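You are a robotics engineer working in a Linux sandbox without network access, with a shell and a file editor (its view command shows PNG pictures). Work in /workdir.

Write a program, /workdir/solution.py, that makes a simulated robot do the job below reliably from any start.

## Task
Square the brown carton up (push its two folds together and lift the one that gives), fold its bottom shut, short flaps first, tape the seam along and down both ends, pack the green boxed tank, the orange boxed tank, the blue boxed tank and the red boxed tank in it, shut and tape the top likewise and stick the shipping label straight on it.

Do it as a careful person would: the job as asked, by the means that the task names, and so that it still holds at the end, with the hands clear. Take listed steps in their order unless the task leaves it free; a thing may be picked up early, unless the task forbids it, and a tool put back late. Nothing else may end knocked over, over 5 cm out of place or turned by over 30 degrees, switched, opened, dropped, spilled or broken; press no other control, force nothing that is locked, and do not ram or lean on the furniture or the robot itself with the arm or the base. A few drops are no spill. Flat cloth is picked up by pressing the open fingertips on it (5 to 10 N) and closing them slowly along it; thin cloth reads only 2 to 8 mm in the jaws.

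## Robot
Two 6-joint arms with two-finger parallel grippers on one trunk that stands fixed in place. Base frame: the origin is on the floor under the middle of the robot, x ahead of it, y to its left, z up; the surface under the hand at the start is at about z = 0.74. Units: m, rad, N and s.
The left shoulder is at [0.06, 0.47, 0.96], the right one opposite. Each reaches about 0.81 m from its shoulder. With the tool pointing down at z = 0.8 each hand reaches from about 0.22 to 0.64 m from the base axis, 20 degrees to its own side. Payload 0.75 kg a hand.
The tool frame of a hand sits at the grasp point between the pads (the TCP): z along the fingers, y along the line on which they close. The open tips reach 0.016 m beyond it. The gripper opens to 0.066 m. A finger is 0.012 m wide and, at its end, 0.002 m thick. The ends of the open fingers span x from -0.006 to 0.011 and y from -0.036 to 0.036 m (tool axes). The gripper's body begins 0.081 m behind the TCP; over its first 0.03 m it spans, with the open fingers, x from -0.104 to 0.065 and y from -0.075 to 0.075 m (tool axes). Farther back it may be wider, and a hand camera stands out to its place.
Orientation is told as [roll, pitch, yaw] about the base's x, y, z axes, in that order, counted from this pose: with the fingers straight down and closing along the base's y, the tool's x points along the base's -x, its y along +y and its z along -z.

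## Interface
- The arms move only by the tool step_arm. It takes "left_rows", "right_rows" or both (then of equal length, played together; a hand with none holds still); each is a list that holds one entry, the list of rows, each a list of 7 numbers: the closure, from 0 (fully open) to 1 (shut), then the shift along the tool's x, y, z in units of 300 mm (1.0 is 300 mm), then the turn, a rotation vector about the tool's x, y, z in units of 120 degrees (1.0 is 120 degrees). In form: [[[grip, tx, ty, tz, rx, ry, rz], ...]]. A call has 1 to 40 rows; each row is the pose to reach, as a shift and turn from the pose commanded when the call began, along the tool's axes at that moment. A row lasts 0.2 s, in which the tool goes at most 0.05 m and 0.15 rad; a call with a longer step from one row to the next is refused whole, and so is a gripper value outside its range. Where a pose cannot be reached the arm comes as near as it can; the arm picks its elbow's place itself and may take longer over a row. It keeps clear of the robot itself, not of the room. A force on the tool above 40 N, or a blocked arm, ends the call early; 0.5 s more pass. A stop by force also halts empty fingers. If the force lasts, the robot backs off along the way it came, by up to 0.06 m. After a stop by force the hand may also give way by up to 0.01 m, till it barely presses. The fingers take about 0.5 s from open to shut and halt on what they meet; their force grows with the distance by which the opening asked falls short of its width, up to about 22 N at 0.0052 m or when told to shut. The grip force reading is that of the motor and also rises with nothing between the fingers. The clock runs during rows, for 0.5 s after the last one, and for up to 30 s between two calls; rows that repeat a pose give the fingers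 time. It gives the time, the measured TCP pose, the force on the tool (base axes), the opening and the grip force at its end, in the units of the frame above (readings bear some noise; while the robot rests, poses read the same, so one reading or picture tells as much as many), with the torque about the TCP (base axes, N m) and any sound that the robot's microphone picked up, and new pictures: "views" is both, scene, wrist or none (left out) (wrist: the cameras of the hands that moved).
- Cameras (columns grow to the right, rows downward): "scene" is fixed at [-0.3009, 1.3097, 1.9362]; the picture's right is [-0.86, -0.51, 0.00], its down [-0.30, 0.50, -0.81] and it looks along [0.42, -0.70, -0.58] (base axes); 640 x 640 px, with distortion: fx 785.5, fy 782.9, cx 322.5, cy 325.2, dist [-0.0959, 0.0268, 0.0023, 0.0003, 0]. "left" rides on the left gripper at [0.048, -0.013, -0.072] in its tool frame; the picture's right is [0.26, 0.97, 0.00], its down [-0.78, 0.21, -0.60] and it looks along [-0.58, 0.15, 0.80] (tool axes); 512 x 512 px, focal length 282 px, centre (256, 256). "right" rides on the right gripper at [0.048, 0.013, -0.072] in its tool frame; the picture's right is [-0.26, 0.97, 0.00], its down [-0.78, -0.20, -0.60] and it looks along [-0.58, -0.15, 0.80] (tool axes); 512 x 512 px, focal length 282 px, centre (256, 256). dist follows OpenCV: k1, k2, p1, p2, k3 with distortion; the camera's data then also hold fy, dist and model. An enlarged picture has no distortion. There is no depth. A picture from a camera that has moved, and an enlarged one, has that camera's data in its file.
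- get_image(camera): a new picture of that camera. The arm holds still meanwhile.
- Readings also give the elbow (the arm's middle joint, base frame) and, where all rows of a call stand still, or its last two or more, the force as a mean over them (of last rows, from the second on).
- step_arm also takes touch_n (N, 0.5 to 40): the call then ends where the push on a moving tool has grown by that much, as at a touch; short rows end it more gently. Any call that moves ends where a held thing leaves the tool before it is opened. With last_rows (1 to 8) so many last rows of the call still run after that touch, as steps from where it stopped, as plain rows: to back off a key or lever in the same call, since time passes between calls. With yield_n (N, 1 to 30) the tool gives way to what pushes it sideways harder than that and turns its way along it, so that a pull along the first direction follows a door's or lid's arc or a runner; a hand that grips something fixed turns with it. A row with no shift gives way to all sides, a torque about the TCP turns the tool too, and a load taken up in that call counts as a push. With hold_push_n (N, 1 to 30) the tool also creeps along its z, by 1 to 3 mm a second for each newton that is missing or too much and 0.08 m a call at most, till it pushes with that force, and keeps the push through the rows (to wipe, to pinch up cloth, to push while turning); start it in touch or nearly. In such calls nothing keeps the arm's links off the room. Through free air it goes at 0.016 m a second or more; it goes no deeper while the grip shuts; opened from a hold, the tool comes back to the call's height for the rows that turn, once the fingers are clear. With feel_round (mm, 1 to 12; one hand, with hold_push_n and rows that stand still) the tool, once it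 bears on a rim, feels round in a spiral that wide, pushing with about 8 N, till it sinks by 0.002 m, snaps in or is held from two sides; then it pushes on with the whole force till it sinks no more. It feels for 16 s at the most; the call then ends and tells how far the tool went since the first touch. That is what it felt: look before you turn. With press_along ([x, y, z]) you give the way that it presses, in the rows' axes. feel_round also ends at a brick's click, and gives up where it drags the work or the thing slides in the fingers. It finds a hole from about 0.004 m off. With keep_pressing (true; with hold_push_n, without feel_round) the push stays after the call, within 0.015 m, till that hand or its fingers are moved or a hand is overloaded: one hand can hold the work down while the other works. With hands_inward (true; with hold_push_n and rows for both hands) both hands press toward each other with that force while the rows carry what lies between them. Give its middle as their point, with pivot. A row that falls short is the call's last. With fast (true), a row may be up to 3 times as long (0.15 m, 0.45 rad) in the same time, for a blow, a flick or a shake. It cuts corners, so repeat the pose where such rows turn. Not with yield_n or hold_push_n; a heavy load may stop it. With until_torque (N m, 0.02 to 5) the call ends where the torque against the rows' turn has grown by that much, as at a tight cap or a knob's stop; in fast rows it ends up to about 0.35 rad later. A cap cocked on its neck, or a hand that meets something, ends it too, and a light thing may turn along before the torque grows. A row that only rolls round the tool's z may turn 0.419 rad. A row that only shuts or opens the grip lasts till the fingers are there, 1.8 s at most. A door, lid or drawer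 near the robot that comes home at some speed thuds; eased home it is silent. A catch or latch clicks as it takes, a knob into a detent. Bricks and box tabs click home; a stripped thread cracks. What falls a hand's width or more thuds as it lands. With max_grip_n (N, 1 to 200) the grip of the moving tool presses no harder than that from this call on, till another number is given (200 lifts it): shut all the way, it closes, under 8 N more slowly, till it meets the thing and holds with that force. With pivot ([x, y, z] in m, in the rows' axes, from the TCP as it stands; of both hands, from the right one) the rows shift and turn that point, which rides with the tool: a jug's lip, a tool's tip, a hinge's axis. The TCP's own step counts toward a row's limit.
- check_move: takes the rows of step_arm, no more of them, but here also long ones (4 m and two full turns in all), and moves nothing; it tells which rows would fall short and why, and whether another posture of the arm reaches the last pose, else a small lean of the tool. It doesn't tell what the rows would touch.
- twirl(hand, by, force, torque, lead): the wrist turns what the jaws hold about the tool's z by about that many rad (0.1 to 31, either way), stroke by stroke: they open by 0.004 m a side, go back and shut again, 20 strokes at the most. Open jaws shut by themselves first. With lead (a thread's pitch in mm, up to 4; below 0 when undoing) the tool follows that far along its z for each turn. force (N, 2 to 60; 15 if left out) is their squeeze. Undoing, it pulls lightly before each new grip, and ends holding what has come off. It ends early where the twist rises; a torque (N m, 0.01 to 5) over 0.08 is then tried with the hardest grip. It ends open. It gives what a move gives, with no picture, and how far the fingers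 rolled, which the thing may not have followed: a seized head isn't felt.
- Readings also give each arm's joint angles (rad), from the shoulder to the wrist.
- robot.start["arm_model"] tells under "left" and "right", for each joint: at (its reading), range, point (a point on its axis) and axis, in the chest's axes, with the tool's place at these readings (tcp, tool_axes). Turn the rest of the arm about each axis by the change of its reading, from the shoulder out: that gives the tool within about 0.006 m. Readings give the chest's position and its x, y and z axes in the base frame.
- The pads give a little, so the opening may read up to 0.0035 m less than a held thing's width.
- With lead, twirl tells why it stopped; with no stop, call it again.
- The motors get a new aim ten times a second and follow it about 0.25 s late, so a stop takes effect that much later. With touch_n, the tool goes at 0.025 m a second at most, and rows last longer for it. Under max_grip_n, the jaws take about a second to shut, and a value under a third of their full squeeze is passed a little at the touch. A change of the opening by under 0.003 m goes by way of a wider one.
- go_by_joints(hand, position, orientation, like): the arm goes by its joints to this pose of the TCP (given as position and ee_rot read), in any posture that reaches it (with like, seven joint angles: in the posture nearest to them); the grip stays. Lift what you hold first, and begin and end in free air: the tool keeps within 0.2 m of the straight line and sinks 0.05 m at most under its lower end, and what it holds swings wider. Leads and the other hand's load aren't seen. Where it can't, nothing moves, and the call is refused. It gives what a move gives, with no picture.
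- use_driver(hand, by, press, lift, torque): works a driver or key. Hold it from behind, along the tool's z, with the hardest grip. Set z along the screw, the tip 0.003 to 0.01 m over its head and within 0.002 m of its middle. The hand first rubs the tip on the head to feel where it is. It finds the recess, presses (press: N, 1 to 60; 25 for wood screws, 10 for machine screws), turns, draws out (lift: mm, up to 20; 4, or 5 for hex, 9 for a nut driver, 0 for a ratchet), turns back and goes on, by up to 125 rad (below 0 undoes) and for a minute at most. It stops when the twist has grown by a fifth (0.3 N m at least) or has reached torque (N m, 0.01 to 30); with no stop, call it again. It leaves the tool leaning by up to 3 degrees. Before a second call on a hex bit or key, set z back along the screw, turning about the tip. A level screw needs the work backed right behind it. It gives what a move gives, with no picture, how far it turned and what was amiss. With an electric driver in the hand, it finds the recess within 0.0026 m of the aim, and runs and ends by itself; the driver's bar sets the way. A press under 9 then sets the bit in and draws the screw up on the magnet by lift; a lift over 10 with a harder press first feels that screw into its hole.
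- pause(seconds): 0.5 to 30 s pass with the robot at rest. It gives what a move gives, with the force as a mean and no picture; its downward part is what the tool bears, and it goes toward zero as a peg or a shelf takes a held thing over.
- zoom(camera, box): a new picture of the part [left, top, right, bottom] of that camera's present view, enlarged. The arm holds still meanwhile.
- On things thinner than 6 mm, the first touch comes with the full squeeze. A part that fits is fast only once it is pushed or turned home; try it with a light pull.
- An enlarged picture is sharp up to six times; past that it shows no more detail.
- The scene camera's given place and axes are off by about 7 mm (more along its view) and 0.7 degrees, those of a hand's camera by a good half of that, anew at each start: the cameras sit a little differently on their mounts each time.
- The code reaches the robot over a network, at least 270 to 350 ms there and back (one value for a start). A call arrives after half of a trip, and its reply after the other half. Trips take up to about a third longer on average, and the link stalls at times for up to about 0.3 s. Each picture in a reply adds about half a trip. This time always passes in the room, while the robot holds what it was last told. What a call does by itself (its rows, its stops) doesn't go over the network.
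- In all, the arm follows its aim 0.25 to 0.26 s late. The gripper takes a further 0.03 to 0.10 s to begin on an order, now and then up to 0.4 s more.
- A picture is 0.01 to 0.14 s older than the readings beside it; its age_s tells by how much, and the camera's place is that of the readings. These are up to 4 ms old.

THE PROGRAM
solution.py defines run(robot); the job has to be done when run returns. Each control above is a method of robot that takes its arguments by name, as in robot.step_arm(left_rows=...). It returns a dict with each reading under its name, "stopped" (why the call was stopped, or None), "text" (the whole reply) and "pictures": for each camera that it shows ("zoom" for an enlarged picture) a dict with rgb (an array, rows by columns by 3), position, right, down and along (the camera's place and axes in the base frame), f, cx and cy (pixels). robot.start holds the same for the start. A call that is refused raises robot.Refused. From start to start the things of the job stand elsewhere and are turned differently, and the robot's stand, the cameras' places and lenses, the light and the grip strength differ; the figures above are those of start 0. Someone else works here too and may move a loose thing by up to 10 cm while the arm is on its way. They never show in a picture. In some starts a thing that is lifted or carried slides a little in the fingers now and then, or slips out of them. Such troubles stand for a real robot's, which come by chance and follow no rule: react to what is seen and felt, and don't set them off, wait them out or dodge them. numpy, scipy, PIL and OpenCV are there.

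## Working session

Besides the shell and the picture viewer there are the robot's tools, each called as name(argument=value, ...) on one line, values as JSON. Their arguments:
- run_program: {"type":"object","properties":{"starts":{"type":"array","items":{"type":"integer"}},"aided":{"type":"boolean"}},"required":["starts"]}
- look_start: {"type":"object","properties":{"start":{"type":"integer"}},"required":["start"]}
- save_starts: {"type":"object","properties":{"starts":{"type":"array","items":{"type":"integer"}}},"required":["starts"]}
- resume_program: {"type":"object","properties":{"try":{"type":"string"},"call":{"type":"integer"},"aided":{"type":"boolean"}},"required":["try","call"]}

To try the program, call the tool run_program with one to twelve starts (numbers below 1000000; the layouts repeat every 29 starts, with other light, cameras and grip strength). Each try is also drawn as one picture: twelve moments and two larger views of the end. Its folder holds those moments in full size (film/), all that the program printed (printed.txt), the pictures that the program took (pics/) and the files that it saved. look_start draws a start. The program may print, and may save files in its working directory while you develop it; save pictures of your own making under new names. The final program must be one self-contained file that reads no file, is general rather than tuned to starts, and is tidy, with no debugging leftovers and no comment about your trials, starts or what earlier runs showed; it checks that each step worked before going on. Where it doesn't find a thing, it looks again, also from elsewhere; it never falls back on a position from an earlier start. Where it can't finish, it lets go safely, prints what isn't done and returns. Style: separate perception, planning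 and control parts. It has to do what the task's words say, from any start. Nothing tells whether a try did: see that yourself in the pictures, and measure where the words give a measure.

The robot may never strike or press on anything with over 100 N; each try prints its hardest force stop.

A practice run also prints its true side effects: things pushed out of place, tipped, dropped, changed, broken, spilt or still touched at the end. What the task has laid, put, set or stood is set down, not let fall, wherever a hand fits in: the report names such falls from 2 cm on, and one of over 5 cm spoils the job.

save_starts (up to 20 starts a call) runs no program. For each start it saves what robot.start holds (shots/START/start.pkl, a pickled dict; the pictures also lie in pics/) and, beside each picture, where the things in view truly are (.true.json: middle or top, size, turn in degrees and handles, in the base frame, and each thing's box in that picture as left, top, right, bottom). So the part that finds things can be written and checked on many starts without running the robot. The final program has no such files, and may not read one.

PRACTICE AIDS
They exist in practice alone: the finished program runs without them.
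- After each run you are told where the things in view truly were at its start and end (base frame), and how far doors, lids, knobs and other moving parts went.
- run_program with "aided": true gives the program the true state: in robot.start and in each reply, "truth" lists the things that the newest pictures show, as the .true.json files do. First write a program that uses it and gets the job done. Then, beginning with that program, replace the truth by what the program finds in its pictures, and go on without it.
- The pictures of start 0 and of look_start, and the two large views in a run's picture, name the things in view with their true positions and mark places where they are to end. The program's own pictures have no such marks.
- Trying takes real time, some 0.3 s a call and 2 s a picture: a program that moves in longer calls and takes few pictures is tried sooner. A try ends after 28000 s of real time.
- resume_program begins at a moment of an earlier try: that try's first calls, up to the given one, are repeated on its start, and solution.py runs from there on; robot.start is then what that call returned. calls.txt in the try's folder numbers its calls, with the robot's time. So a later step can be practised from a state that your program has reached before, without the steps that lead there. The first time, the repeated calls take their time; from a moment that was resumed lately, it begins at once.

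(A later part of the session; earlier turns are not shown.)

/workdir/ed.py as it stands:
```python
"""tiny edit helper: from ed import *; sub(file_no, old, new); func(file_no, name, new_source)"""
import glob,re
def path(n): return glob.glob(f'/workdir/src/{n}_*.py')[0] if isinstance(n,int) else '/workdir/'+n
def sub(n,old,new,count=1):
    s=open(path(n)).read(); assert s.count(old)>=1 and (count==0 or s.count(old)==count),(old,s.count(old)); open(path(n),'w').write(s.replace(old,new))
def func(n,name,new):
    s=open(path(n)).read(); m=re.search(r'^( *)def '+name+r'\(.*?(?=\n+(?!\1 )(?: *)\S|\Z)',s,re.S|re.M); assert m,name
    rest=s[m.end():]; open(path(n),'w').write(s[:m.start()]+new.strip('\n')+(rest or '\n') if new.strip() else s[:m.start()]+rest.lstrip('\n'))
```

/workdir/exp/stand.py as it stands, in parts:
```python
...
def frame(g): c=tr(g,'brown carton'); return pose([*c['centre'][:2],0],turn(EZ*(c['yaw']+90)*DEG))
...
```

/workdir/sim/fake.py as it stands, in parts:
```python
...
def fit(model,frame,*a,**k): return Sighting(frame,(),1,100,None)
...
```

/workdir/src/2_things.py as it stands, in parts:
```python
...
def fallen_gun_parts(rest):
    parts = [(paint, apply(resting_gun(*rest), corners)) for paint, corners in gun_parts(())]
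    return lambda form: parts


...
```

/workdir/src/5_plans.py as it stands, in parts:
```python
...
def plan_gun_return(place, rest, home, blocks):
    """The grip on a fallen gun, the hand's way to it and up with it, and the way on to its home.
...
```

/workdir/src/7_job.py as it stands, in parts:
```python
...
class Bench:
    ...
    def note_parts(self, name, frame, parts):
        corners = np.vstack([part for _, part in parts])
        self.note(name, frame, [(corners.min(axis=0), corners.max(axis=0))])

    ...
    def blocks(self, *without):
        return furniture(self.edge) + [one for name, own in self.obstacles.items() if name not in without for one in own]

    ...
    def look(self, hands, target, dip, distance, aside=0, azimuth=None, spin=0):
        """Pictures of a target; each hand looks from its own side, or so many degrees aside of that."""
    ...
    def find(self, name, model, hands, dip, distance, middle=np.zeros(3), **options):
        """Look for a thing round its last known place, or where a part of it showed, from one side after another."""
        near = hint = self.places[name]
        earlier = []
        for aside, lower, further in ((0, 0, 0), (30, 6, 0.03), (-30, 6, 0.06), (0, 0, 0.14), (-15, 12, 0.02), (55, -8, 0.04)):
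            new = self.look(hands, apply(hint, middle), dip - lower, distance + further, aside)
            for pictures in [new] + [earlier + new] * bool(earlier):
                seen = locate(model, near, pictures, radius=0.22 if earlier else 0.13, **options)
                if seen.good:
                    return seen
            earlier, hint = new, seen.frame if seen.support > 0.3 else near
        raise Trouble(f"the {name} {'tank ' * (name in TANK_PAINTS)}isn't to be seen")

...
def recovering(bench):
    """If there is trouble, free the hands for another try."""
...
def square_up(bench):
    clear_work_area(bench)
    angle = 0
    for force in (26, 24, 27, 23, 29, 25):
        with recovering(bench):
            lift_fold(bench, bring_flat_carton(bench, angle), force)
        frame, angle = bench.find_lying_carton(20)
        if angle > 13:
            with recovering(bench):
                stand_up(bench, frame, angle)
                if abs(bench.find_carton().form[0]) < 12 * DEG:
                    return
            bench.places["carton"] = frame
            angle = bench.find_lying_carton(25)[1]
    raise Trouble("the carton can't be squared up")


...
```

View /tmp/m.png

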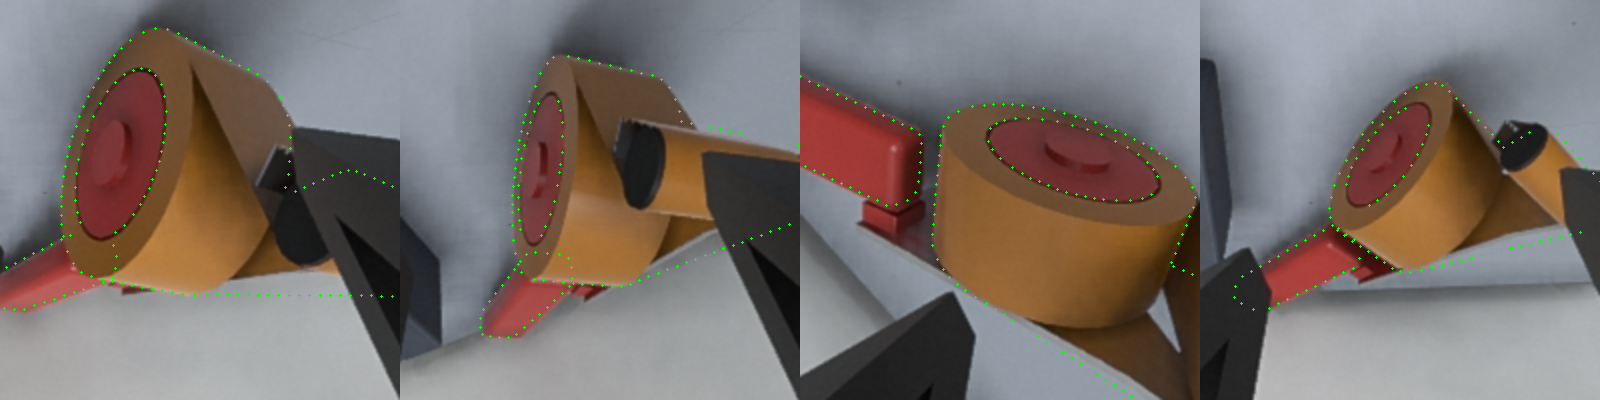

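```bash
cd /workdir && cat > /tmp/e.py <<'E'
from ed import *
sub(7,'''            if seen.good:
                self.note_parts("gun", seen.frame, fallen_gun_parts(rest)(()))
                return rest
''','''            if seen.support > 0.42 and seen.count > 60:
                pictures += self.look(["right"], seen.frame[:3, 3], 62, 0.3)
                seen = fit(fallen_gun_parts(rest), seen.frame, np.zeros(0), [0.01, 0.01, 0, 0, 0, 0.1], pictures)
                self.note_parts("gun", seen.frame, fallen_gun_parts(rest)(()))
                return rest
''')
E
PYTHONPATH=. python3 /tmp/e.py; sed -n 1,200p sim/replica.py | cut -c1-220; cat loc.py | cut -c1-220
```

```text
"""My own rough MuJoCo replica of the cell, built from measurements, for designing motions."""
import mujoco,numpy as np,cv2,json,pickle,os
from scipy.spatial import ConvexHull
exec(open('/workdir/src/1_geometry.py').read())
def rotation_from_reading(rpy): return Rotation.from_euler("xyz", rpy).as_matrix() @ TOOL_DOWN
K=np.array([62,240,210,78,37,12.0]); SAGK=np.array([43,380,330,60,150,30]); PLAY=np.array([0.003,0.011,0.009,0.002,0.002,0.003])
MASSES=((1,0.79,(0.02,0,0.2)),(2,0.73,(0,0,0.186)),(5,0.72,(-0.008,0,0.1)))
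MOUNT={"left": pose([0.0485,-0.013,-0.0725],turn([-0.5437,-0.418,1.265])),"right": pose([0.0482,0.013,-0.072],turn([-0.4476,-0.5825,1.76]))}
MUF=float(os.environ.get("MUF",.4))
def S(v): return ' '.join(f'{x:.6g}' for x in np.ravel(v))
def Q(R): return S(np.roll(Rotation.from_matrix(R).as_quat(),1))
def box(name,lo,hi,extra=''):
    lo,hi=np.array(lo,float),np.array(hi,float); return f'<geom name="{name}" type="box" pos="{S((lo+hi)/2)}" size="{S(abs(hi-lo)/2)}" {extra}/>'
def arm(h,play):
    c='class="arm"'; J=lambda j:f'<joint name="{h}{j}" axis="{S(JOINT_AXIS[j])}" frictionloss="{play[j]*K[j]}" damping="{K[j]*0.08}" armature="{[.15,.15,.1,.03,.02,.01][j]}" solreffriction="0.004 1" solimpfriction="0.999
    s=1 if h=='right' else -1
    fing=''.join(f'<body name="{h}f{k}" gravcomp="1"><joint name="{h}f{k}" type="slide" axis="0 {1-2*k} 0" range="0 0.033" armature="1" damping="150"/><geom name="{h}.finger{k}" type="mesh" mesh="finger{k}" {c} mass="0.0
    return f'''<body pos="{S(SHOULDER[h])}" gravcomp="1">{J(0)}<geom name="{h}.base" type="cylinder" size="0.05 0.03" {c} mass=".2"/>
<body gravcomp="1">{J(1)}<geom name="{h}.upper" type="capsule" fromto="0 0 0.02 0 0 0.3" size="0.025" {c} mass=".79"/>
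<body pos="{S(LINK[1])}" gravcomp="1">{J(2)}<geom name="{h}.elbow" size="0.045" {c} mass=".2"/><geom name="{h}.fore" type="capsule" fromto="0 0 0.03 0 0 0.26" size="0.028" {c} mass=".5"/>
<body pos="0 0 0.3" gravcomp="1">{J(3)}<geom name="{h}.wrist" size="0.038" {c} mass=".1"/><body gravcomp="1">{J(4)}<geom name="{h}.wrist2" type="capsule" fromto="0 0 0 0 0 0.03" size="0.03" {c} mass=".1"/>
<body name="{h}tool" pos="0 0 {HAND_LENGTH}" gravcomp="1">{J(5)}
{box(h+'.motor',(-.03,-.03,-.165),(.03,.03,-.096),c+' mass=".35"')}{box(h+'.rail',(-.02,-.075,-.096),(.02,.075,-.072),c+' mass=".1"')}
{box(h+'.bracket',(-.104,-.024,-.137),(-.06,.024,-.092),c+' mass=".05"')}{box(h+'.strut',(-.06,-.012,-.137),(-.03,.012,-.115),c+' mass=".01"')}{box(h+'.cam',(.041,s*.015-.012,-.092),(.065,s*.015+.012,-.068),c+' mass=".01
</body></body></body></body></body></body>'''.replace('class="arm"',f'class="arm" contype="{2 if s>0 else 4}" conaffinity="{5 if s>0 else 3}"')
def wall(name,L,H,inner,P):
    """frame: x along the wall from its hinge, y inward, z up"""
    m=lambda a:f'class="card" mass="{a*P["density"]}"'; out=box('carton.'+name,(0,-.003,-H),(L,0,H),m(L*2*H))
    for e,s in(('top',1),('bottom',-1)):
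        out+=f'<body name="{name} {e}" pos="0 0 {s*H}"><joint name="{name} {e}" axis="{-s} 0 0" range="{P["flap_range"]}" stiffness="{P["kflap"]*L}" damping="{0.03*L}" frictionloss="{P["frf"]*L}" armature="2e-4" solreffr
    return out+inner
def carton(T,P):
    hinge=lambda n,s:f'<joint name="{n}" axis="0 0 {s}" ref="{np.pi/2}" range="{2*DEG} {P["wall_max"]*DEG}" stiffness="{P["kwall"] if n=="w0" else 0}" frictionloss="{P["fr"]*.38 if n=="w0" else 0}" damping="0.004" armatu
    R=turn(EZ*np.pi/2); nest=lambda n,j,s,L,inner:f'<body name="{n}" pos="{L} 0 0" quat="{Q(R)}">{hinge(j,s)}{inner}</body>'
    x=nest('left','w0',-1,.25,wall('left',.16,.047,nest('back','w1',1,.16,wall('back',.25,.0505,nest('right','w2',-1,.25,wall('right',.16,.047,'',P)),P)),P))
    return f'<body name="front" pos="{S(T[:3,3])}" quat="{Q(T[:3,:3])}"><freejoint/>'+wall('front',.25,.0505,x,P)+'</body>'
PARAMS=dict(density=0.52,kwall=0.35,kflap=1.5,fr=0.16,frf=0.55,keep=0.78,give=0.55,flap_range='-2.2 3.0',wall_max=135,mu=0.35,mu_card=0.4)
def layout(n):
    p=f'/workdir/sim/layouts.json'; return json.load(open(p))[str(n)]
class Robot:
    class Refused(Exception): pass
    def __init__(s,n=0,seed=0,noise=1.0,**over):
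        P=s.P=dict(PARAMS,**over); L=s.L=layout(n); rng=s.rng=np.random.default_rng(seed); s.seed=seed; rx,ry=L['room']
        free=lambda name,c,yaw,g:f'<body name="{name}" pos="{S(c)}" quat="{Q(turn(EZ*yaw*DEG))}"><freejoint/>{g}</body>'
        c,yaw=L['carton']; R=turn(EZ*(yaw+90)*DEG)@np.c_[EY,EZ,EX]; T=pose(np.array([c[0],c[1],.7431])-.125*R[:,0],R); th0=2*DEG
        if 'at' in P:   # x, y, yaw, turn about the long axis (0 lying, 90 bottom up, -90 upright), wall angle
            x,y,yaw,tip,th0=P['at']; th0*=DEG; R=turn(EZ*(yaw+90)*DEG)@turn(EY*tip*DEG)@np.c_[EY,EZ,EX]
            T=pose(np.array([x,y,{0:.7431,90:.8701,-90:.7936}[tip]])-.125*R[:,0]-(tip!=0)*.08*R[:,1],R)
        cols=dict(green='.2 .45 .15 1',orange='.9 .5 .1 1',blue='.1 .3 .7 1',red='.7 .15 .12 1')
        things=''.join(free('tank '+k,[*v[0][:2],.7611],v[1],box('tank.'+k,(-.0575,-.026,-.021),(.0575,.026,.021),f'mass=".08" rgba="{cols[k]}"')) for k,v in L['tanks'].items())
        things+=free('gun',[*L['gun'][0][:2],.7691],L['gun'][1],box('gun.handle',(-.1535,-.0295,-.015),(-.031,-.0075,.015),'mass=".06" rgba=".7 .1 .1 1"')+box('gun.plate',(-.041,-.04,-.029),(.08,.021,-.027),'mass=".05" r
        lc,ly=L['label']; d=heading((ly+90)*DEG)
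        things+=free('feeder',[*(np.array(lc)+.026*d)[:2],.7776],ly+90,box('feeder',(-.059,-.06,-.0375),(.059,.06,.0375),'mass=".6" rgba=".12 .13 .16 1"')+box('label',(-.083,-.038,.037),(.031,.038,.038),'mass=".001" rgba
        st=box('table',(.24+rx,-.53+ry-.1,.70),(.78+rx,.5+ry,.74),'rgba=".6 .66 .72 1"')+box('stand',(-.2,-.65,.7),(.19,.65,.83),'rgba=".2 .2 .2 1"')+box('wall',(.8+rx,-1,.7),(.82+rx,1,1.2),'rgba=".85 .85 .8 1"')
        st+=f'<geom name="leaflet" type="box" pos="{.655+rx} {.26+ry} .873" size=".003 .21 .149" euler="0 0.47 0" rgba=".95 .95 .9 1"/>'
        fv=lambda k:S([[x,(1-2*k)*y,z] for z,xs,t in((.016,(-.002,.008),.002),(-.03,(-.019,.019),.022),(-.05,(-.027,.027),.0255),(-.072,(-.02,.02),.0255)) for x in xs for y in(0,t)])
        s.play={h:PLAY*(1+noise*rng.normal(0,.15,6)) for h in HANDS}; s.err={h:noise*rng.normal(0,.002,6) for h in HANDS}
        xml=f'''<mujoco><compiler angle="radian"/><option timestep="0.001" integrator="implicitfast" cone="elliptic" impratio="10"><flag multiccd="enable"/></option>
<default><geom friction="{P['mu']}" solref="0.003 1" solimp="0.97 0.995 0.0005"/><default class="arm"><geom rgba=".25 .25 .27 1" friction=".5"/></default><default class="card"><geom rgba=".72 .55 .35 1" friction="{min(P[
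<asset><mesh name="finger0" vertex="{fv(0)}"/><mesh name="finger1" vertex="{fv(1)}"/></asset>
<worldbody>{st}{things}{carton(T,P)}{''.join(arm(h,s.play[h]) for h in HANDS)}</worldbody>
<contact>{''.join(f'<exclude body1="{a}" body2="{b}"/>' for a,b in(('front','right'),('front','back'),('left','right')))}{''.join(f'<exclude body1="{h}f0" body2="{h}f1"/>' for h in HANDS)}</contact>
<equality><joint joint1="w1" joint2="w0" solref=".002 1" solimp=".999 .9999 .001"/><joint joint1="w2" joint2="w0" solref=".002 1" solimp=".999 .9999 .001"/>{''.join(f'<joint joint1="{h}f0" joint2="{h}f1" solref=".003 1" 
<actuator>{''.join(''.join(f'<position joint="{h}{j}" kp="{K[j]}"/>' for j in range(6))+''.join(f'<position joint="{h}f{k}" kp="8460" forcerange="-22 22"/>' for k in(0,1)) for h in HANDS)}</actuator></mujoco>'''
        m=s.m=mujoco.MjModel.from_xml_string(xml); d=s.d=mujoco.MjData(m)
        s.adr={h:m.joint(h+'0').qposadr[0] for h in HANDS}; s.dof={h:m.joint(h+'0').dofadr[0] for h in HANDS}
        s.flaps=[f'{w} {e}' for e in('bottom','top') for w in('front','left','back','right')]
        s.creases=np.array([m.joint(n).qposadr[0] for n in['w0']+s.flaps]); m.qpos_spring[s.creases]=0; m.qpos_spring[s.creases[0]]=th0+((.085*np.cos(th0)-.05)/P['kwall'] if 'at' in P and P['at'][3]==0 else 0)
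        for n in('w0','w1','w2'): d.joint(n).qpos=th0
        for i,(n,a) in enumerate(zip(s.flaps,P.get('flaps',[]))):
            d.joint(n).qpos=a*DEG; m.qpos_spring[s.creases[i+1]]=a*DEG
            if i<P.get('taped',0): m.joint(n).stiffness=30
        s.qc={}; s.cmd={}; s.grip={h:0 for h in HANDS}
        for h in HANDS:
            s.qc[h]=P['q0'][h] if 'q0' in P else joints_from_reading(h,L['q'][h]); s.cmd[h]=forward(h,s.qc[h]); d.qpos[s.adr[h]:s.adr[h]+8]=[*(s.qc[h]+s.err[h]),.033,.033]
        s.taped=np.r_[0,np.arange(8)<P.get('taped',0)]>0; s.queue=[]; s.touched={}; s.frames=[]; s.hulls={}; s.hook=None; s.wait(0.5); d.time=0; s.frames=[]; s.first={t['id']:t for t in s.truth()}; s.start=s.reply()
        s.start['pictures']={}
    def save(s): return dict(qpos=s.d.qpos.copy(),spring=s.m.qpos_spring.copy(),k=s.m.jnt_stiffness.copy(),own=dict(qc=dict(s.qc),cmd=dict(s.cmd),grip=dict(s.grip),taped=s.taped.copy()),time=s.d.time)
    def restore(s,v):
        s.d.qpos=v['qpos']; s.d.qvel=0; s.m.qpos_spring=v['spring']; s.m.jnt_stiffness=v['k']; vars(s).update(v['own']); s.queue=[]; s.frames=[]; s.d.time=v['time']; s.wait(.2); s.start=dict(s.reply(),pictures={})
    def tape(s):
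        for i,n in enumerate(s.flaps):
            if s.body(n)[2,3]>s.body('front')[2,3]: s.taped[i+1]=1; s.m.joint(n).stiffness=8; s.m.qpos_spring[s.creases[i+1]]=90*DEG
    def tick(s):
        m,d=s.m,s.d; s.queue.append({h:(s.qc[h].copy(),s.grip[h]) for h in HANDS}); now=s.queue[0]
        if len(s.queue)>8: s.queue.pop(0)
        for i,h in enumerate(HANDS):
            q,c=now[h]; d.ctrl[8*i:8*i+8]=[*(q+s.err[h]),*[.033*(1-c)-(.003 if c>=1 else 0)]*2]
            if len(s.frames)==0 or round(d.time/.02)%5==0:
                F=link_frames(h,q); t=np.zeros(6)
                for l,ms,cc in MASSES:
                    p=apply(F[l],cc)
                    for j in range(1,l+1): r=p-F[j][:3,3]; a=F[j][:3,:3]@JOINT_AXIS[j]; t[j]+=9.81*ms*(r[0]*a[1]-r[1]*a[0])
                d.qfrc_applied[s.dof[h]:s.dof[h]+6]=t*K/SAGK
        mujoco.mj_step(m,d,20)
        a=d.qpos[s.creases]; r=m.qpos_spring[s.creases]; k=np.r_[s.P["keep"],[.67]*8]; give=np.r_[s.P["give"],[.28]*8]
        m.qpos_spring[s.creases]=np.where(s.taped,r,np.clip(r,k*(a-give),np.maximum(k*(a+give),a+.3)))
        for g1,g2 in d.contact.geom[d.contact.dist<0]:
            s.touched.setdefault((g1,g2),[]).append(d.time)
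        if round(d.time/.02)%10==0: s.frames.append((d.time,d.qpos.copy()))
        if s.hook: s.hook(s)
    def wait(s,t):
        for _ in range(round(t/.02)): s.tick()
    def q(s,h): return s.d.qpos[s.adr[h]:s.adr[h]+6]-s.err[h]
    def wrench(s,h):
        mujoco.mj_rnePostConstraint(s.m,s.d); root=s.m.body(h+'tool').rootid[0]
        return np.r_[s.d.cfrc_ext[s.m.body_rootid==root,3:].sum(0),0,0,0]
    def body(s,n): b=s.d.body(n); return pose(b.xpos,b.xmat.reshape(3,3))
    def truth(s):
        def one(name,id,T,**k): return dict(name=name,id=id,centre=T[:3,3].round(3).tolist(),yaw=round(np.arctan2(T[1,0],T[0,0])/DEG),tilt=round(np.arccos(np.clip(T[2,2],-1,1))/DEG),pose=T,**k)
        F=s.body('front'); th=round(s.d.joint('w0').qpos[0]/DEG,1)
        out=[one('brown carton','carton',F@pose([.125,-.0015,0],np.c_[-EX,EZ,EY]))]
        for w,L in(('left',.16),('back',.25),('right',.16)): out.append(dict(name=f'brown carton {w} wall',id=w,now=round(180-th,1) if w=='back' else th,centre=apply(s.body(w),[L/2,-.0015,0]).tolist(),axis=(-F[:3,2]).tol
        for n in s.flaps:
            L=.25 if n[0] in'fb' else .16; B=s.body(n); out.append(dict(name=f'brown carton {n} flap',id=n,now=round(s.d.joint(n).qpos[0]/DEG,1),pivot=apply(B,[L/2,0,0]).tolist()))
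        G=s.body('gun'); out.append(one('red tape gun','gun',G,handles=[apply(G,[-.0935,-.018,0]).tolist()]))
        out+=[one('boxed tank',k,s.body('tank '+k)) for k in s.L['tanks']]; out.append(one('shipping label','label',s.body('feeder')@pose([-.026,0,.0375],turn(-EZ*np.pi/2))))
        return out
    def reply(s,stopped=None):
        r=dict(stopped=stopped,text='',time=round(s.d.time,1),truth=s.truth())
        for h in HANDS:
            T=forward(h,s.q(h)); w=s.wrench(h)
            r.update({h+'_position':T[:3,3].tolist(),h+'_ee_rot':rotation_to_reading(T[:3,:3]),h+'_joint angles':np.round(joints_to_reading(h,s.q(h)),3).tolist(),h+'_ft_force':w[:3].round(1).tolist(),h+'_wrist_torque':w[
        return r
    def solve(s,h,T,near):
        q,sp=nearest_posture(h,T,near); lim=np.minimum(q-JOINT_LOW,JOINT_HIGH-q)
        if sp<0 or lim.min()<0: s.bad(h,'REACH' if sp<0 else f'LIMIT{lim.argmin()}')
        return np.clip(q,JOINT_LOW,JOINT_HIGH)
    def bad(s,h,w): s.touched.setdefault((h,w),[]).append(s.d.time)
    def glide(s,to,t):
        a={h:s.qc[h] for h in to}; n=round(t/.02)
        for i in range(n):
            for h in to: s.qc[h]=a[h]+(to[h]-a[h])*(i+1)/n
            s.tick()
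    def step_arm(s,**k):
        s.wait(.16); hs=[h for h in HANDS if h+'_rows' in k]; c0=dict(s.cmd); stopped=None
        for h in hs:
            if 'max_grip_n' in k: f=min(22,k['max_grip_n']); i=8*HANDS.index(h)+6; s.m.actuator_forcerange[i:i+2]=[-f,22]
        for i in range(len(k[hs[0]+'_rows'][0])):
            to={}; t=.2
            if k.get('hands_inward'):
                u=unit(s.cmd['left'][:3,3]-s.cmd['right'][:3,3])
                for h,v in(('left',-u),('right',u)): e=v*.0004*(k['hold_push_n']+2+s.wrench(h)[:3]@v); c0[h]=shifted(c0[h],e); s.cmd[h]=shifted(s.cmd[h],e)
            for h in hs:
                r=np.array(k[h+'_rows'][0][i]); T=c0[h]@pose(r[1:4]*.3,turn(r[4:]*120*DEG)); dd,da=apart(T,s.cmd[h])
                if dd>.0501 or da>.1501: raise s.Refused('step')
                to[h]=s.solve(h,T,s.qc[h]); jump=np.abs(to[h]-s.qc[h]).max(); t=max(t,jump/2)
                if jump>0.5: s.bad(h,'WHIRL')
                if r[0]!=s.grip[h] and dd<1e-4: t=.6
                s.cmd[h]=T; s.grip[h]=r[0]
            s.glide(to,t)
            if max(np.linalg.norm(s.wrench(h)[:3]) for h in hs)>40 and (s.wait(.1) or max(np.linalg.norm(s.wrench(h)[:3]) for h in hs)>40):
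                stopped='the force on the tool passed its limit'
                for h in hs: s.qc[h]=s.q(h).copy(); s.cmd[h]=forward(h,s.qc[h])
                break
        s.wait(.5); r=s.reply(stopped); s.wait(.16); return r
    def go_by_joints(s,hand,position,orientation,like=None):
        T=pose(position,rotation_from_reading(orientation)); q=s.solve(hand,T,joints_from_reading(hand,like)); s.cmd[hand]=T
        s.glide({hand:q},max(1.2,np.abs(q-s.qc[hand]).max()/1.2)); s.wait(.8); return s.reply()
    def pause(s,seconds): s.wait(seconds); return s.reply()
    def get_image(s,camera,box=None):
        r=s.reply(); r['pictures']={n:dict(rgb=np.zeros((512,512,3),np.uint8),f=282,cx=256,cy=256) for n in(camera,'zoom')}; return r
    zoom=get_image
    # ---- reports and drawing
    def report(s):
        out={}
        for (a,b),ts in s.touched.items():
            if not isinstance(a,str):
                a,b=sorted([s.m.geom(a).name,s.m.geom(b).name]); ga,gb=a.split('.')[0],b.split('.')[0]
                if ga==gb=='carton' or ('table' in(a,b) and not {ga,gb}&set(HANDS)) or ('finger' in b and ga in('carton','gun')): continue
                if ga in('carton','gun') and gb not in HANDS: a=ga
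            out.setdefault(f'{a}~{b}',[]).extend(ts)
        print('CONTACTS',*[f'{k}@{min(v):.1f}-{max(v):.1f}' for k,v in sorted(out.items(),key=lambda kv:min(kv[1]))])
        print('MOVED',*[f"{t['id']} {1000*np.linalg.norm(np.subtract(t['centre'],s.first[t['id']]['centre'])):.0f}" for t in s.truth() if 'yaw' in t and np.linalg.norm(np.subtract(t['centre'],s.first[t['id']]['centre']))
    def hull(s,g):
        if g not in s.hulls:
            m=s.m; z=m.geom_size[g]; t=m.geom_type[g]; A=np.arange(10)*np.pi/5
            if t==6: V=np.array([[x,y,w] for x in(-1,1) for y in(-1,1) for w in(-1,1)])*z
            elif t==7: i=m.geom_dataid[g]; V=m.mesh_vert[m.mesh_vertadr[i]:][:m.mesh_vertnum[i]].astype(float)
            else:
                rings=[(1,z[1])] if t==5 else [(1,z[1]*(t==3)+.3*z[0]),(.5,z[1]*(t==3)+.9*z[0])]
                V=np.array([[r*z[0]*np.cos(a),r*z[0]*np.sin(a),w*h] for a in A for r,h in rings for w in(-1,1)])
            E=np.unique(ConvexHull(V).equations.round(4),axis=0); s.hulls[g]=(V,[(e,np.where(abs(V@e[:3]+e[3])<3e-4)[0]) for e in E])
        return s.hulls[g]
    def draw(s,time,az=0,el=35,at=(.42,0,.86),span=.8,n=400):
        t,q=min(s.frames,key=lambda f:abs(f[0]-time)); d=mujoco.MjData(s.m); d.qpos=q; mujoco.mj_kinematics(s.m,d)
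        R=axes(heading(az*DEG,el*DEG),y=-EZ-.01*heading(az*DEG)); im=np.full((n,n,3),235,np.uint8); Z=np.full((n,n),9.,np.float32); sc=n/span; light=unit([-.3,-.5,-.8])
        for g in range(s.m.ngeom):
            name=s.m.geom(g).name
            if name=='wall' or (name=='stand' and el<20 and abs(az)<60) or (name=='leaflet' and abs(az)>110): continue
            V,faces=s.hull(g); G=R.T@d.geom_xmat[g].reshape(3,3); W=V@G.T+R.T@(d.geom_xpos[g]-at); px=W[:,:2]*sc+n/2
            for e,idx in faces:
                nn=G@e[:3]
                if nn[2]>-1e-2: continue
                P=cv2.convexHull(px[idx].round().astype(np.int32))[:,0]; lo=np.clip(P.min(0),0,n); hi=np.clip(P.max(0)+1,0,n)
                if (hi<=lo).any(): continue
                M=np.zeros((hi[1]-lo[1],hi[0]-lo[0]),np.uint8); cv2.fillConvexPoly(M,P-lo,1)
                if s.m.geom_type[g]>=6: cv2.polylines(M,[P-lo],True,2)
                v,u=np.mgrid[lo[1]:hi[1],lo[0]:hi[0]]; p=W[idx[0]]; z=np.clip(p[2]-(nn[0]*((u-n/2)/sc-p[0])+nn[1]*((v-n/2)/sc-p[1]))/nn[2],W[idx,2].min(),W[idx,2].max())
                zz=Z[lo[1]:hi[1],lo[0]:hi[0]]; ok=(M>0)&(z<zz); zz[ok]=z[ok]; col=s.m.geom_rgba[g][2::-1]*255*(.55+.6*max(0,nn@light))
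#!/usr/bin/env python3
"""loc.py [layout] [key=value..]: run /tmp/s.py on the local replica (folder /tmp/L<layout>); t=1,2,3 draws those times; v=az,el,span"""
import sys,os,time,traceback,pickle; sys.path.insert(0,'/workdir/sim')
os.environ['OMP_NUM_THREADS']=os.environ['OPENBLAS_NUM_THREADS']='1'
import replica,numpy as np
kw=dict(a.split('=') for a in sys.argv[1:] if '=' in a); pos=[a for a in sys.argv[1:] if '=' not in a]
times=kw.pop('t',None); views=kw.pop('v','20,35,0.8'); cols=int(kw.pop('cols',4)); px=int(kw.pop('n',330)); quiet=kw.pop('q',None); src=kw.pop('src','/tmp/s.py'); at=eval(kw.pop('c','(.42,0,.86)'))
d=f'/tmp/L{pos[0]}'+kw.pop('d',''); os.makedirs(d,exist_ok=True); os.chdir(d)
r=replica.Robot(int(pos[0]),**{k:eval(v) for k,v in kw.items()}); t0=time.time()
if 'show' in pos: r.frames=pickle.load(open('frames.pkl','rb'))
else:
    S={'LOCAL':True,'SIM':r}; exec(compile(open(src).read(),src,'exec'),S); exec(compile(open('/workdir/sim/fake.py').read(),'fake','exec'),S)
    if S['RESUME']: r.restore(pickle.loads(S['RESUME'])['sim'])
    try: S['run'](r)
    except Exception: traceback.print_exc(limit=-3)
    print(*[l.strip() for l in open('log.txt')][-int(quiet or 200):],sep=' | ')
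    print('TIGHT',*[f'{a}{b}.{c}={v:.0f}' for (a,b,c),v in S['TIGHT'].items()]); r.report(); print(f'sim {r.d.time:.0f}s wall {time.time()-t0:.0f}s'); pickle.dump(r.frames,open('frames.pkl','wb'))
if times:
    T=np.linspace(*eval(times.replace(':',','))) if ':' in times else eval('['+times+']')
    r.film(T,cols,px,views=[dict(zip(('az','el','span'),eval(v)),at=at) for v in views.split('/')])
```

```bash
cd /workdir && cat mk.py | cut -c1-240; ls; cat src/4_travel.py
```

```text
#!/usr/bin/env python3
"""mk.py final | mk.py LAST [from=RUN:STEP] [shots=regex] [out=file] [extra=file]"""
import sys,glob,pickle,os
os.chdir('/workdir'); kw=dict(a.split('=',1) for a in sys.argv[2:]); F=sorted(glob.glob('src/*.py')); T=[open(f).read() for f in F]; s=''.join(T)
if sys.argv[1]!='final':
    R=None
    if 'from' in kw:
        run,step=kw['from'].split(':'); f=open(glob.glob(f'{run}/marks.pkl' if '/' in run else f'runs/{run}*/marks.pkl')[0],'rb')
        while (m:=pickle.load(f))['step']!=int(step): pass
        if 'at' in kw: m.update(n=int(kw['at']),mid=True)
        R=pickle.dumps(m); print('resume at call',m['n'])
    s+=open('exp/harness.py').read()+f"JOBLINE={''.join(T[:-1]).count(chr(10))}; ENDLINE={s.count(chr(10))}; LAST={sys.argv[1]}; SHOTS={kw.get('shots','')!r}; RESUME={R!r}\n"+(open(kw['extra']).read() if 'extra' in kw else '')
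open(kw.get('out','solution.py'),'w').write(s)
camview.py
dry.py
ed.py
exp
last.sh
lint.py
loc.py
mk.py
mk.sh
mont.py
old
pics
runs
shots
show_truth.py
sim
solution.py
src
start0
two.sh
v.py
ver.py
viz.py


# ======================================================================
# Planning: free travel
# ======================================================================

TRAVEL_MARGIN = 0.025
NO_SPHERES = np.full((1, 3), 9.0), 0
TRAVEL_WEIGHT = np.array([0.5, 0.5, 0.4, 0.15, 0.2, 0.1])   # m that the hand's parts go for each rad


def block(low, high, frame=np.eye(4)):
    """An obstacle: the box between two corners given in a frame."""
    return inverse(frame @ pose(np.add(low, high) / 2)), np.abs(np.subtract(high, low)) / 2


def block_of(corners):
    """The obstacle that a placed box is."""
    sides = corners[[4, 2, 1]] - corners[0]
    lengths = np.linalg.norm(sides, axis=1)
    return inverse(pose(corners.mean(axis=0), sides.T / lengths)), lengths / 2


def hand_spheres(hand, opening):
    """Spheres (x, y, z, radius in the tool frame) that cover a hand."""
    fingers = [(0.002, side * (opening / 2 + out), z, radius) for side in (-1, 1)
               for out, z, radius in ((0.002, 0.008, 0.01), (0.007, -0.015, 0.016), (0.012, -0.048, 0.028))]
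    rail = [(0, y, -0.084, 0.026) for y in (-0.055, -0.02, 0.02, 0.055)]
    camera = (0.053, 0.015 if hand == "right" else -0.015, -0.08, 0.02)
    return np.array(fingers + rail + [camera, (0, 0, -0.135, 0.044), (-0.08, 0, -0.115, 0.038), (0, 0, -0.195, 0.046)])


def arm_spheres(hand, qs, on_tool):
    """Centres of the spheres that cover an arm, for each row of joint angles, and their radii."""
    position, rotation, joints = np.tile(SHOULDER[hand], (len(qs), 1)), np.eye(3), []
    for angles, axis, link in zip(np.transpose(qs), JOINT_AXIS, LINK):
        rotation = rotation @ Rotation.from_rotvec(np.outer(angles, axis)).as_matrix()
        position = position + rotation @ link
        joints.append(position)
    forearm = np.linspace(joints[1], joints[2], 6, endpoint=False, axis=1)
    tool = position[:, None] + on_tool[:, :3] @ rotation.transpose(0, 2, 1)
    return np.concatenate([forearm, tool], axis=1), np.r_[np.full(6, 0.04), on_tool[:, 3]]


def gaps_to(centres, radii, blocks, spheres=NO_SPHERES):
    """For each placing of an arm, its distance from each block and from a cluster of spheres."""
    gaps = [np.linalg.norm(np.maximum(np.abs(apply(back, centres)) - half, 0), axis=2) for back, half in blocks]
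    gaps.append((cdist(centres.reshape(-1, 3), spheres[0]) - spheres[1]).min(axis=1).reshape(centres.shape[:2]))
    return (np.array(gaps) - radii).min(axis=2).T


def joint_line(a, b, step):
    return np.linspace(a, b, int(np.linalg.norm((b - a) * TRAVEL_WEIGHT) / step) + 2)


def joint_path(hand, corners):
    return [forward(hand, q) for a, b in zip(corners, corners[1:]) for q in joint_line(a, b, 0.015)[1:]]


def backed_off(hand, q, distance):
    """The joint angles with the hand drawn back and up."""
    tool = forward(hand, q)
    return nearest_posture(hand, shifted(tool, distance * unit(EZ - tool[:3, 2])), q)[0]


def plan_travel(start, end, gaps):
    """Corners of a short path in joint space along which `gaps` stay wide, or None."""
    ends = np.array([start, end])
    at_ends = gaps(ends)

    def free(qs):
        away = cdist(qs * TRAVEL_WEIGHT, ends * TRAVEL_WEIGHT)
        needed = np.minimum((at_ends - 0.004 + 0.15 * away[:, :, None]).min(axis=1), TRAVEL_MARGIN)
        return (gaps(qs) >= needed).all(axis=1)

    def joined(a, b):
        return free(joint_line(a, b, 0.015)).all()

    if joined(start, end):
        return ends
    random = np.random.default_rng(0)
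    for spread in (0.1, 0.15, 0.25):
        nodes = start + random.choice([0, 0.25, 0.5, 0.75, 1], (250, 1)) * (end - start)
        nodes += random.normal(size=nodes.shape) * random.uniform(0, spread, (250, 1)) / np.maximum(TRAVEL_WEIGHT, 0.25)
        nodes = np.clip(nodes, JOINT_LOW + 0.1, JOINT_HIGH - 0.1)
        nodes = nodes[free(nodes) & (nodes[:, 4] >= min(0.3, *ends[:, 4]))]
        firsts = np.array([start] + [node for node in nodes if joined(start, node)])
        seconds = np.array([end] + [node for node in nodes if joined(node, end)])
        a, b = firsts * TRAVEL_WEIGHT, seconds * TRAVEL_WEIGHT
        lengths = cdist(a, a[:1]) + cdist(a, b) + cdist(b[:1], b)
        order = np.argsort(lengths, axis=None)
        for pair in order[np.unique(np.geomspace(1, len(order), 600).astype(int)) - 1]:
            first, second = firsts[pair // len(b)], seconds[pair % len(b)]
            if joined(first, second):
                return tighten([start, first, second, end], joined)
    return None


def tighten(corners, joined):
    """Pull a path taut, as far as its corners stay joined."""
    for _ in range(2):
        corners = corners[:1] + [q for a, b in zip(corners, corners[1:]) for q in ((a + b) / 2, b)]
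        for share in (1, 0.5, 1, 0.5, 0.25, 0.5):
            for k in range(1, len(corners) - 1):
                moved = corners[k] + share * ((corners[k - 1] + corners[k + 1]) / 2 - corners[k])
                if joined(corners[k - 1], moved) and joined(moved, corners[k + 1]):
                    corners[k] = moved
    return corners


def furniture(edge):
    """What the arms keep out of: the table that begins at `edge`, the robot's stand, the wall and the leaning leaflet."""
    return [block((0.1, -1, 0.6), (1, 1, TABLE)), block((-0.2, -0.38, 0.6), (0.19, 0.38, 0.83)),
            block((edge + 0.555, -1, 0.6), (1, 1, 1.6)), block((edge + 0.345, -0.14, TABLE), (1, 0.6, 0.8)),
            block((edge + 0.38, -0.14, TABLE), (1, 0.6, 0.9)), block((edge + 0.43, -0.14, TABLE), (1, 0.6, 1.005))]


def comfort(hand, tools):
    """How far (rad) a path stays from the joints' ends, from full stretch and from a straight wrist."""
    trail, room = follow(hand, postures(hand, tools[0])[0][0], list(tools))
    return min(room, min(q[4] for q in trail) - 0.1)


def clearance(hand, tools, opening, blocks, beside=NO_SPHERES):
    qs = [postures(hand, tool)[0][0] for tool in tools]
    return gaps_to(*arm_spheres(hand, qs, hand_spheres(hand, opening)), blocks, beside).min()


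def vantage(hand, target, view, blocks, beside):
    """A tool pose from which the hand's camera sees a target, about as wished: azimuth, dip, distance and spin."""
    mount, random = CAMERA_MOUNT[hand], np.random.default_rng(0)
    for k in range(400):
        azimuth, dip, distance, spin = view + random.normal(size=4) * (20, 8, 0.04, 25) * k / 100
        rotation = pointing(azimuth, dip, spin) @ axes(mount[:3, :3] @ (0, -0.35, 1), x=EX).T
        tool = pose(target - distance * heading(azimuth * DEG, dip * DEG) - rotation @ mount[:3, 3], rotation)
        if comfort(hand, [tool]) > 0.15 and clearance(hand, [tool], FULL_OPENING, blocks, beside) > 0.025:
            return tool
    return None
```

```bash
cd /workdir && cat exp/harness.py | cut -c1-260; grep -n "gun.handle" sim/replica.py | cut -c200-900; cat > /tmp/e.py <<'E'
from ed import *
sub(7,'''        with recovering(bench):
            place = bench.find("gun", fallen_gun_parts(rest), ["right"], 62, 0.28).frame
            grip, width, way, bench.gun_way = plan_gun_return(place, rest, bench.gun_home, bench.blocks("gun")[1:])
''','''        grip, width, way, bench.gun_way = plan_gun_return(bench.places["gun"], rest, bench.gun_home, bench.blocks("gun")[1:])
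        with recovering(bench):
''')
E
PYTHONPATH=. python3 /tmp/e.py; ./lint.py
```

```text
# ---------------- development harness ----------------
import pickle,time,traceback,sys
np.set_printoptions(precision=4,suppress=True,linewidth=200)
LOG=open('log.txt','w'); META=open('meta.pkl','wb'); MARKS=open('marks.pkl','wb'); SEEN=open('seen.pkl','wb'); CAMS=open('cams.pkl','wb')
def log(*a): print(re.sub(' +',' ',' '.join(map(str,a))).replace('[ ','['),file=LOG,flush=True)
def mm(v): return np.round(np.asarray(v)*1000).astype(int)
def caller():
    f=sys._getframe(1)
    while f and not(JOBLINE<f.f_lineno<ENDLINE and f.f_code.co_name not in('travel','look','park','roll','lead','press','<listcomp>')): f=f.f_back
    return f'{f.f_code.co_name}:{f.f_lineno-JOBLINE}' if f else '?'
class Rec:
    def __init__(s,robot,n=0): s._r=robot; s.start=robot.start; s.Refused=robot.Refused; s.n=n; s.f=open('rec.pkl','wb'); s.bench=None; s.last=robot.start; s.busy=False
    def __getattr__(s,name):
        def call(**k):
            s.n+=1; r=s.last=getattr(s._r,name)(**k); who=caller()
            d={a:b for a,b in r.items() if a!='pictures'}; d.update(n=s.n,call=name,args=k,wall=time.time(),who=who,zero={h:a.zero for h,a in s.bench.rig.arms.items()},carton=s.bench.places.get('carton'),grip=s.bench.rig['right'].grip)
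            pickle.dump(d,s.f); s.f.flush()
            if name=='step_arm' and SHOTS and re.match(SHOTS,who) and 'LOCAL' not in globals():
                im=s.zoom(camera='scene',box=[235,225,475,465])['pictures']['zoom']['rgb']; pickle.dump(dict(n=s.n-1,who=who,rgb=cv2.resize(im,(400,400),interpolation=cv2.INTER_AREA)),CAMS); CAMS.flush()
            return r
        return call
_picture=Rig.picture
def picture(s,h):
    p=_picture(s,h); a=s[h]; p.n=s.robot.n
    pickle.dump(dict(n=p.n,who=caller(),h=h,reading=a.reading,width=a.width,beside=p.beside,truth=s.robot.last.get('truth'),f=p.focal,cx=p.centre[0]+.5,cy=p.centre[1]+.5,png=cv2.imencode('.png',p.raw)[1],cal=dict(zero=a.zero,mount=a.mount,gain=a.gain)),META); 
Rig.picture=picture
_let_go=let_go
def let_go(b): e=sys.exc_info()[1]; log('SETBACK',b.rig.robot.n,str(e)[:70],*[f'{f.name}:{f.lineno-JOBLINE}' for f in traceback.extract_tb(e.__traceback__) if JOBLINE<f.lineno<ENDLINE][1:]); _let_go(b)
_pressing=Arm.pressing; FELT=open('felt.txt','w')
def pressing(s,d):
    r=_pressing(s,d); print(caller().split(':')[-1],f'{r[0]:.1f}',*mm((apply(s.goal,s.point)-apply(s.tool,s.point))@d),sep=',',file=FELT,flush=True); return r
Arm.pressing=pressing
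_locate=locate
def locate(model,near,pictures,*a,**k):
    s=_locate(model,near,pictures,*a,**k)
    pickle.dump(dict(who=caller(),ns=[p.n for p in pictures],name=model.__qualname__.split('.')[0],parts=model(s.form),near=near,frame=s.frame,form=s.form,support=s.support,count=s.count,args={a:b for a,b in k.items() if a!='context'}),SEEN); SEEN.flush(); ret
def run(robot):
    st=pickle.loads(RESUME) if RESUME else None
    rec=Rec(robot,st['n'] if st else 0); bench=rec.bench=Bench(rec); first=0
    if st:
        first=st['step']; vars(bench).update(st['bench'])
        for h,a in bench.rig.arms.items():
            vars(a).update(st['arms'][h])
            if st.get('mid'): a.read(robot.start); a.aim=a.q; a.unsure=True; a.command=forward(h,a.reading)
    for k in range(first,LAST+2):
        m=dict(n=rec.n,step=k,bench={a:b for a,b in vars(bench).items() if a!='rig'},arms={h:vars(a) for h,a in bench.rig.arms.items()})
        if 'LOCAL' in globals(): m['sim']=robot.save()
        pickle.dump(m,MARKS); MARKS.flush(); log('STEP',k,'call',rec.n,*['edge',mm(bench.edge)]*(k==1))
        if k>LAST or k>=len(STEPS): break
        try: STEPS[k][1](bench)
        except Exception as e:
            tb=e.__traceback__
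            while tb.tb_next: tb=tb.tb_next
            V=tb.tb_frame.f_locals
            if 'after' in V: log('q',(V['q']/DEG).round(),(V['after']/DEG).round(),mm(V['spare']))
            log('FAIL',rec.n,repr(e)[:200],*[f'{f.name}:{f.lineno-JOBLINE*(f.lineno>JOBLINE)}' for f in traceback.extract_tb(e.__traceback__)[1:]]); break
021,-.027),'mass=".05" rgba=".8 .8 .8 1"')+box('gun.plate2',(.08,-.055,-.029),(.14,-.03,-.027),'mass=".02" rgba=".8 .8 .8 1"')+'<geom name="gun.roll" type="cylinder" pos=".031 .009 0" size=".0535 .025" mass=".19" rgba=".7 .45 .15 1"/><geom name="gun.roller" type="cylinder" pos=".141 -.05 0" size=".012 .026" mass=".02" rgba=".1 .1 .1 1" priority="2" friction=".15"/>'+box('gun.blade',(.128,-.03,-.025),(.131,-.025,.025),'mass=".003"'))
unused: set()
search unused {'merit'}
2286 lines; longest 139 ; over 140: 0
```

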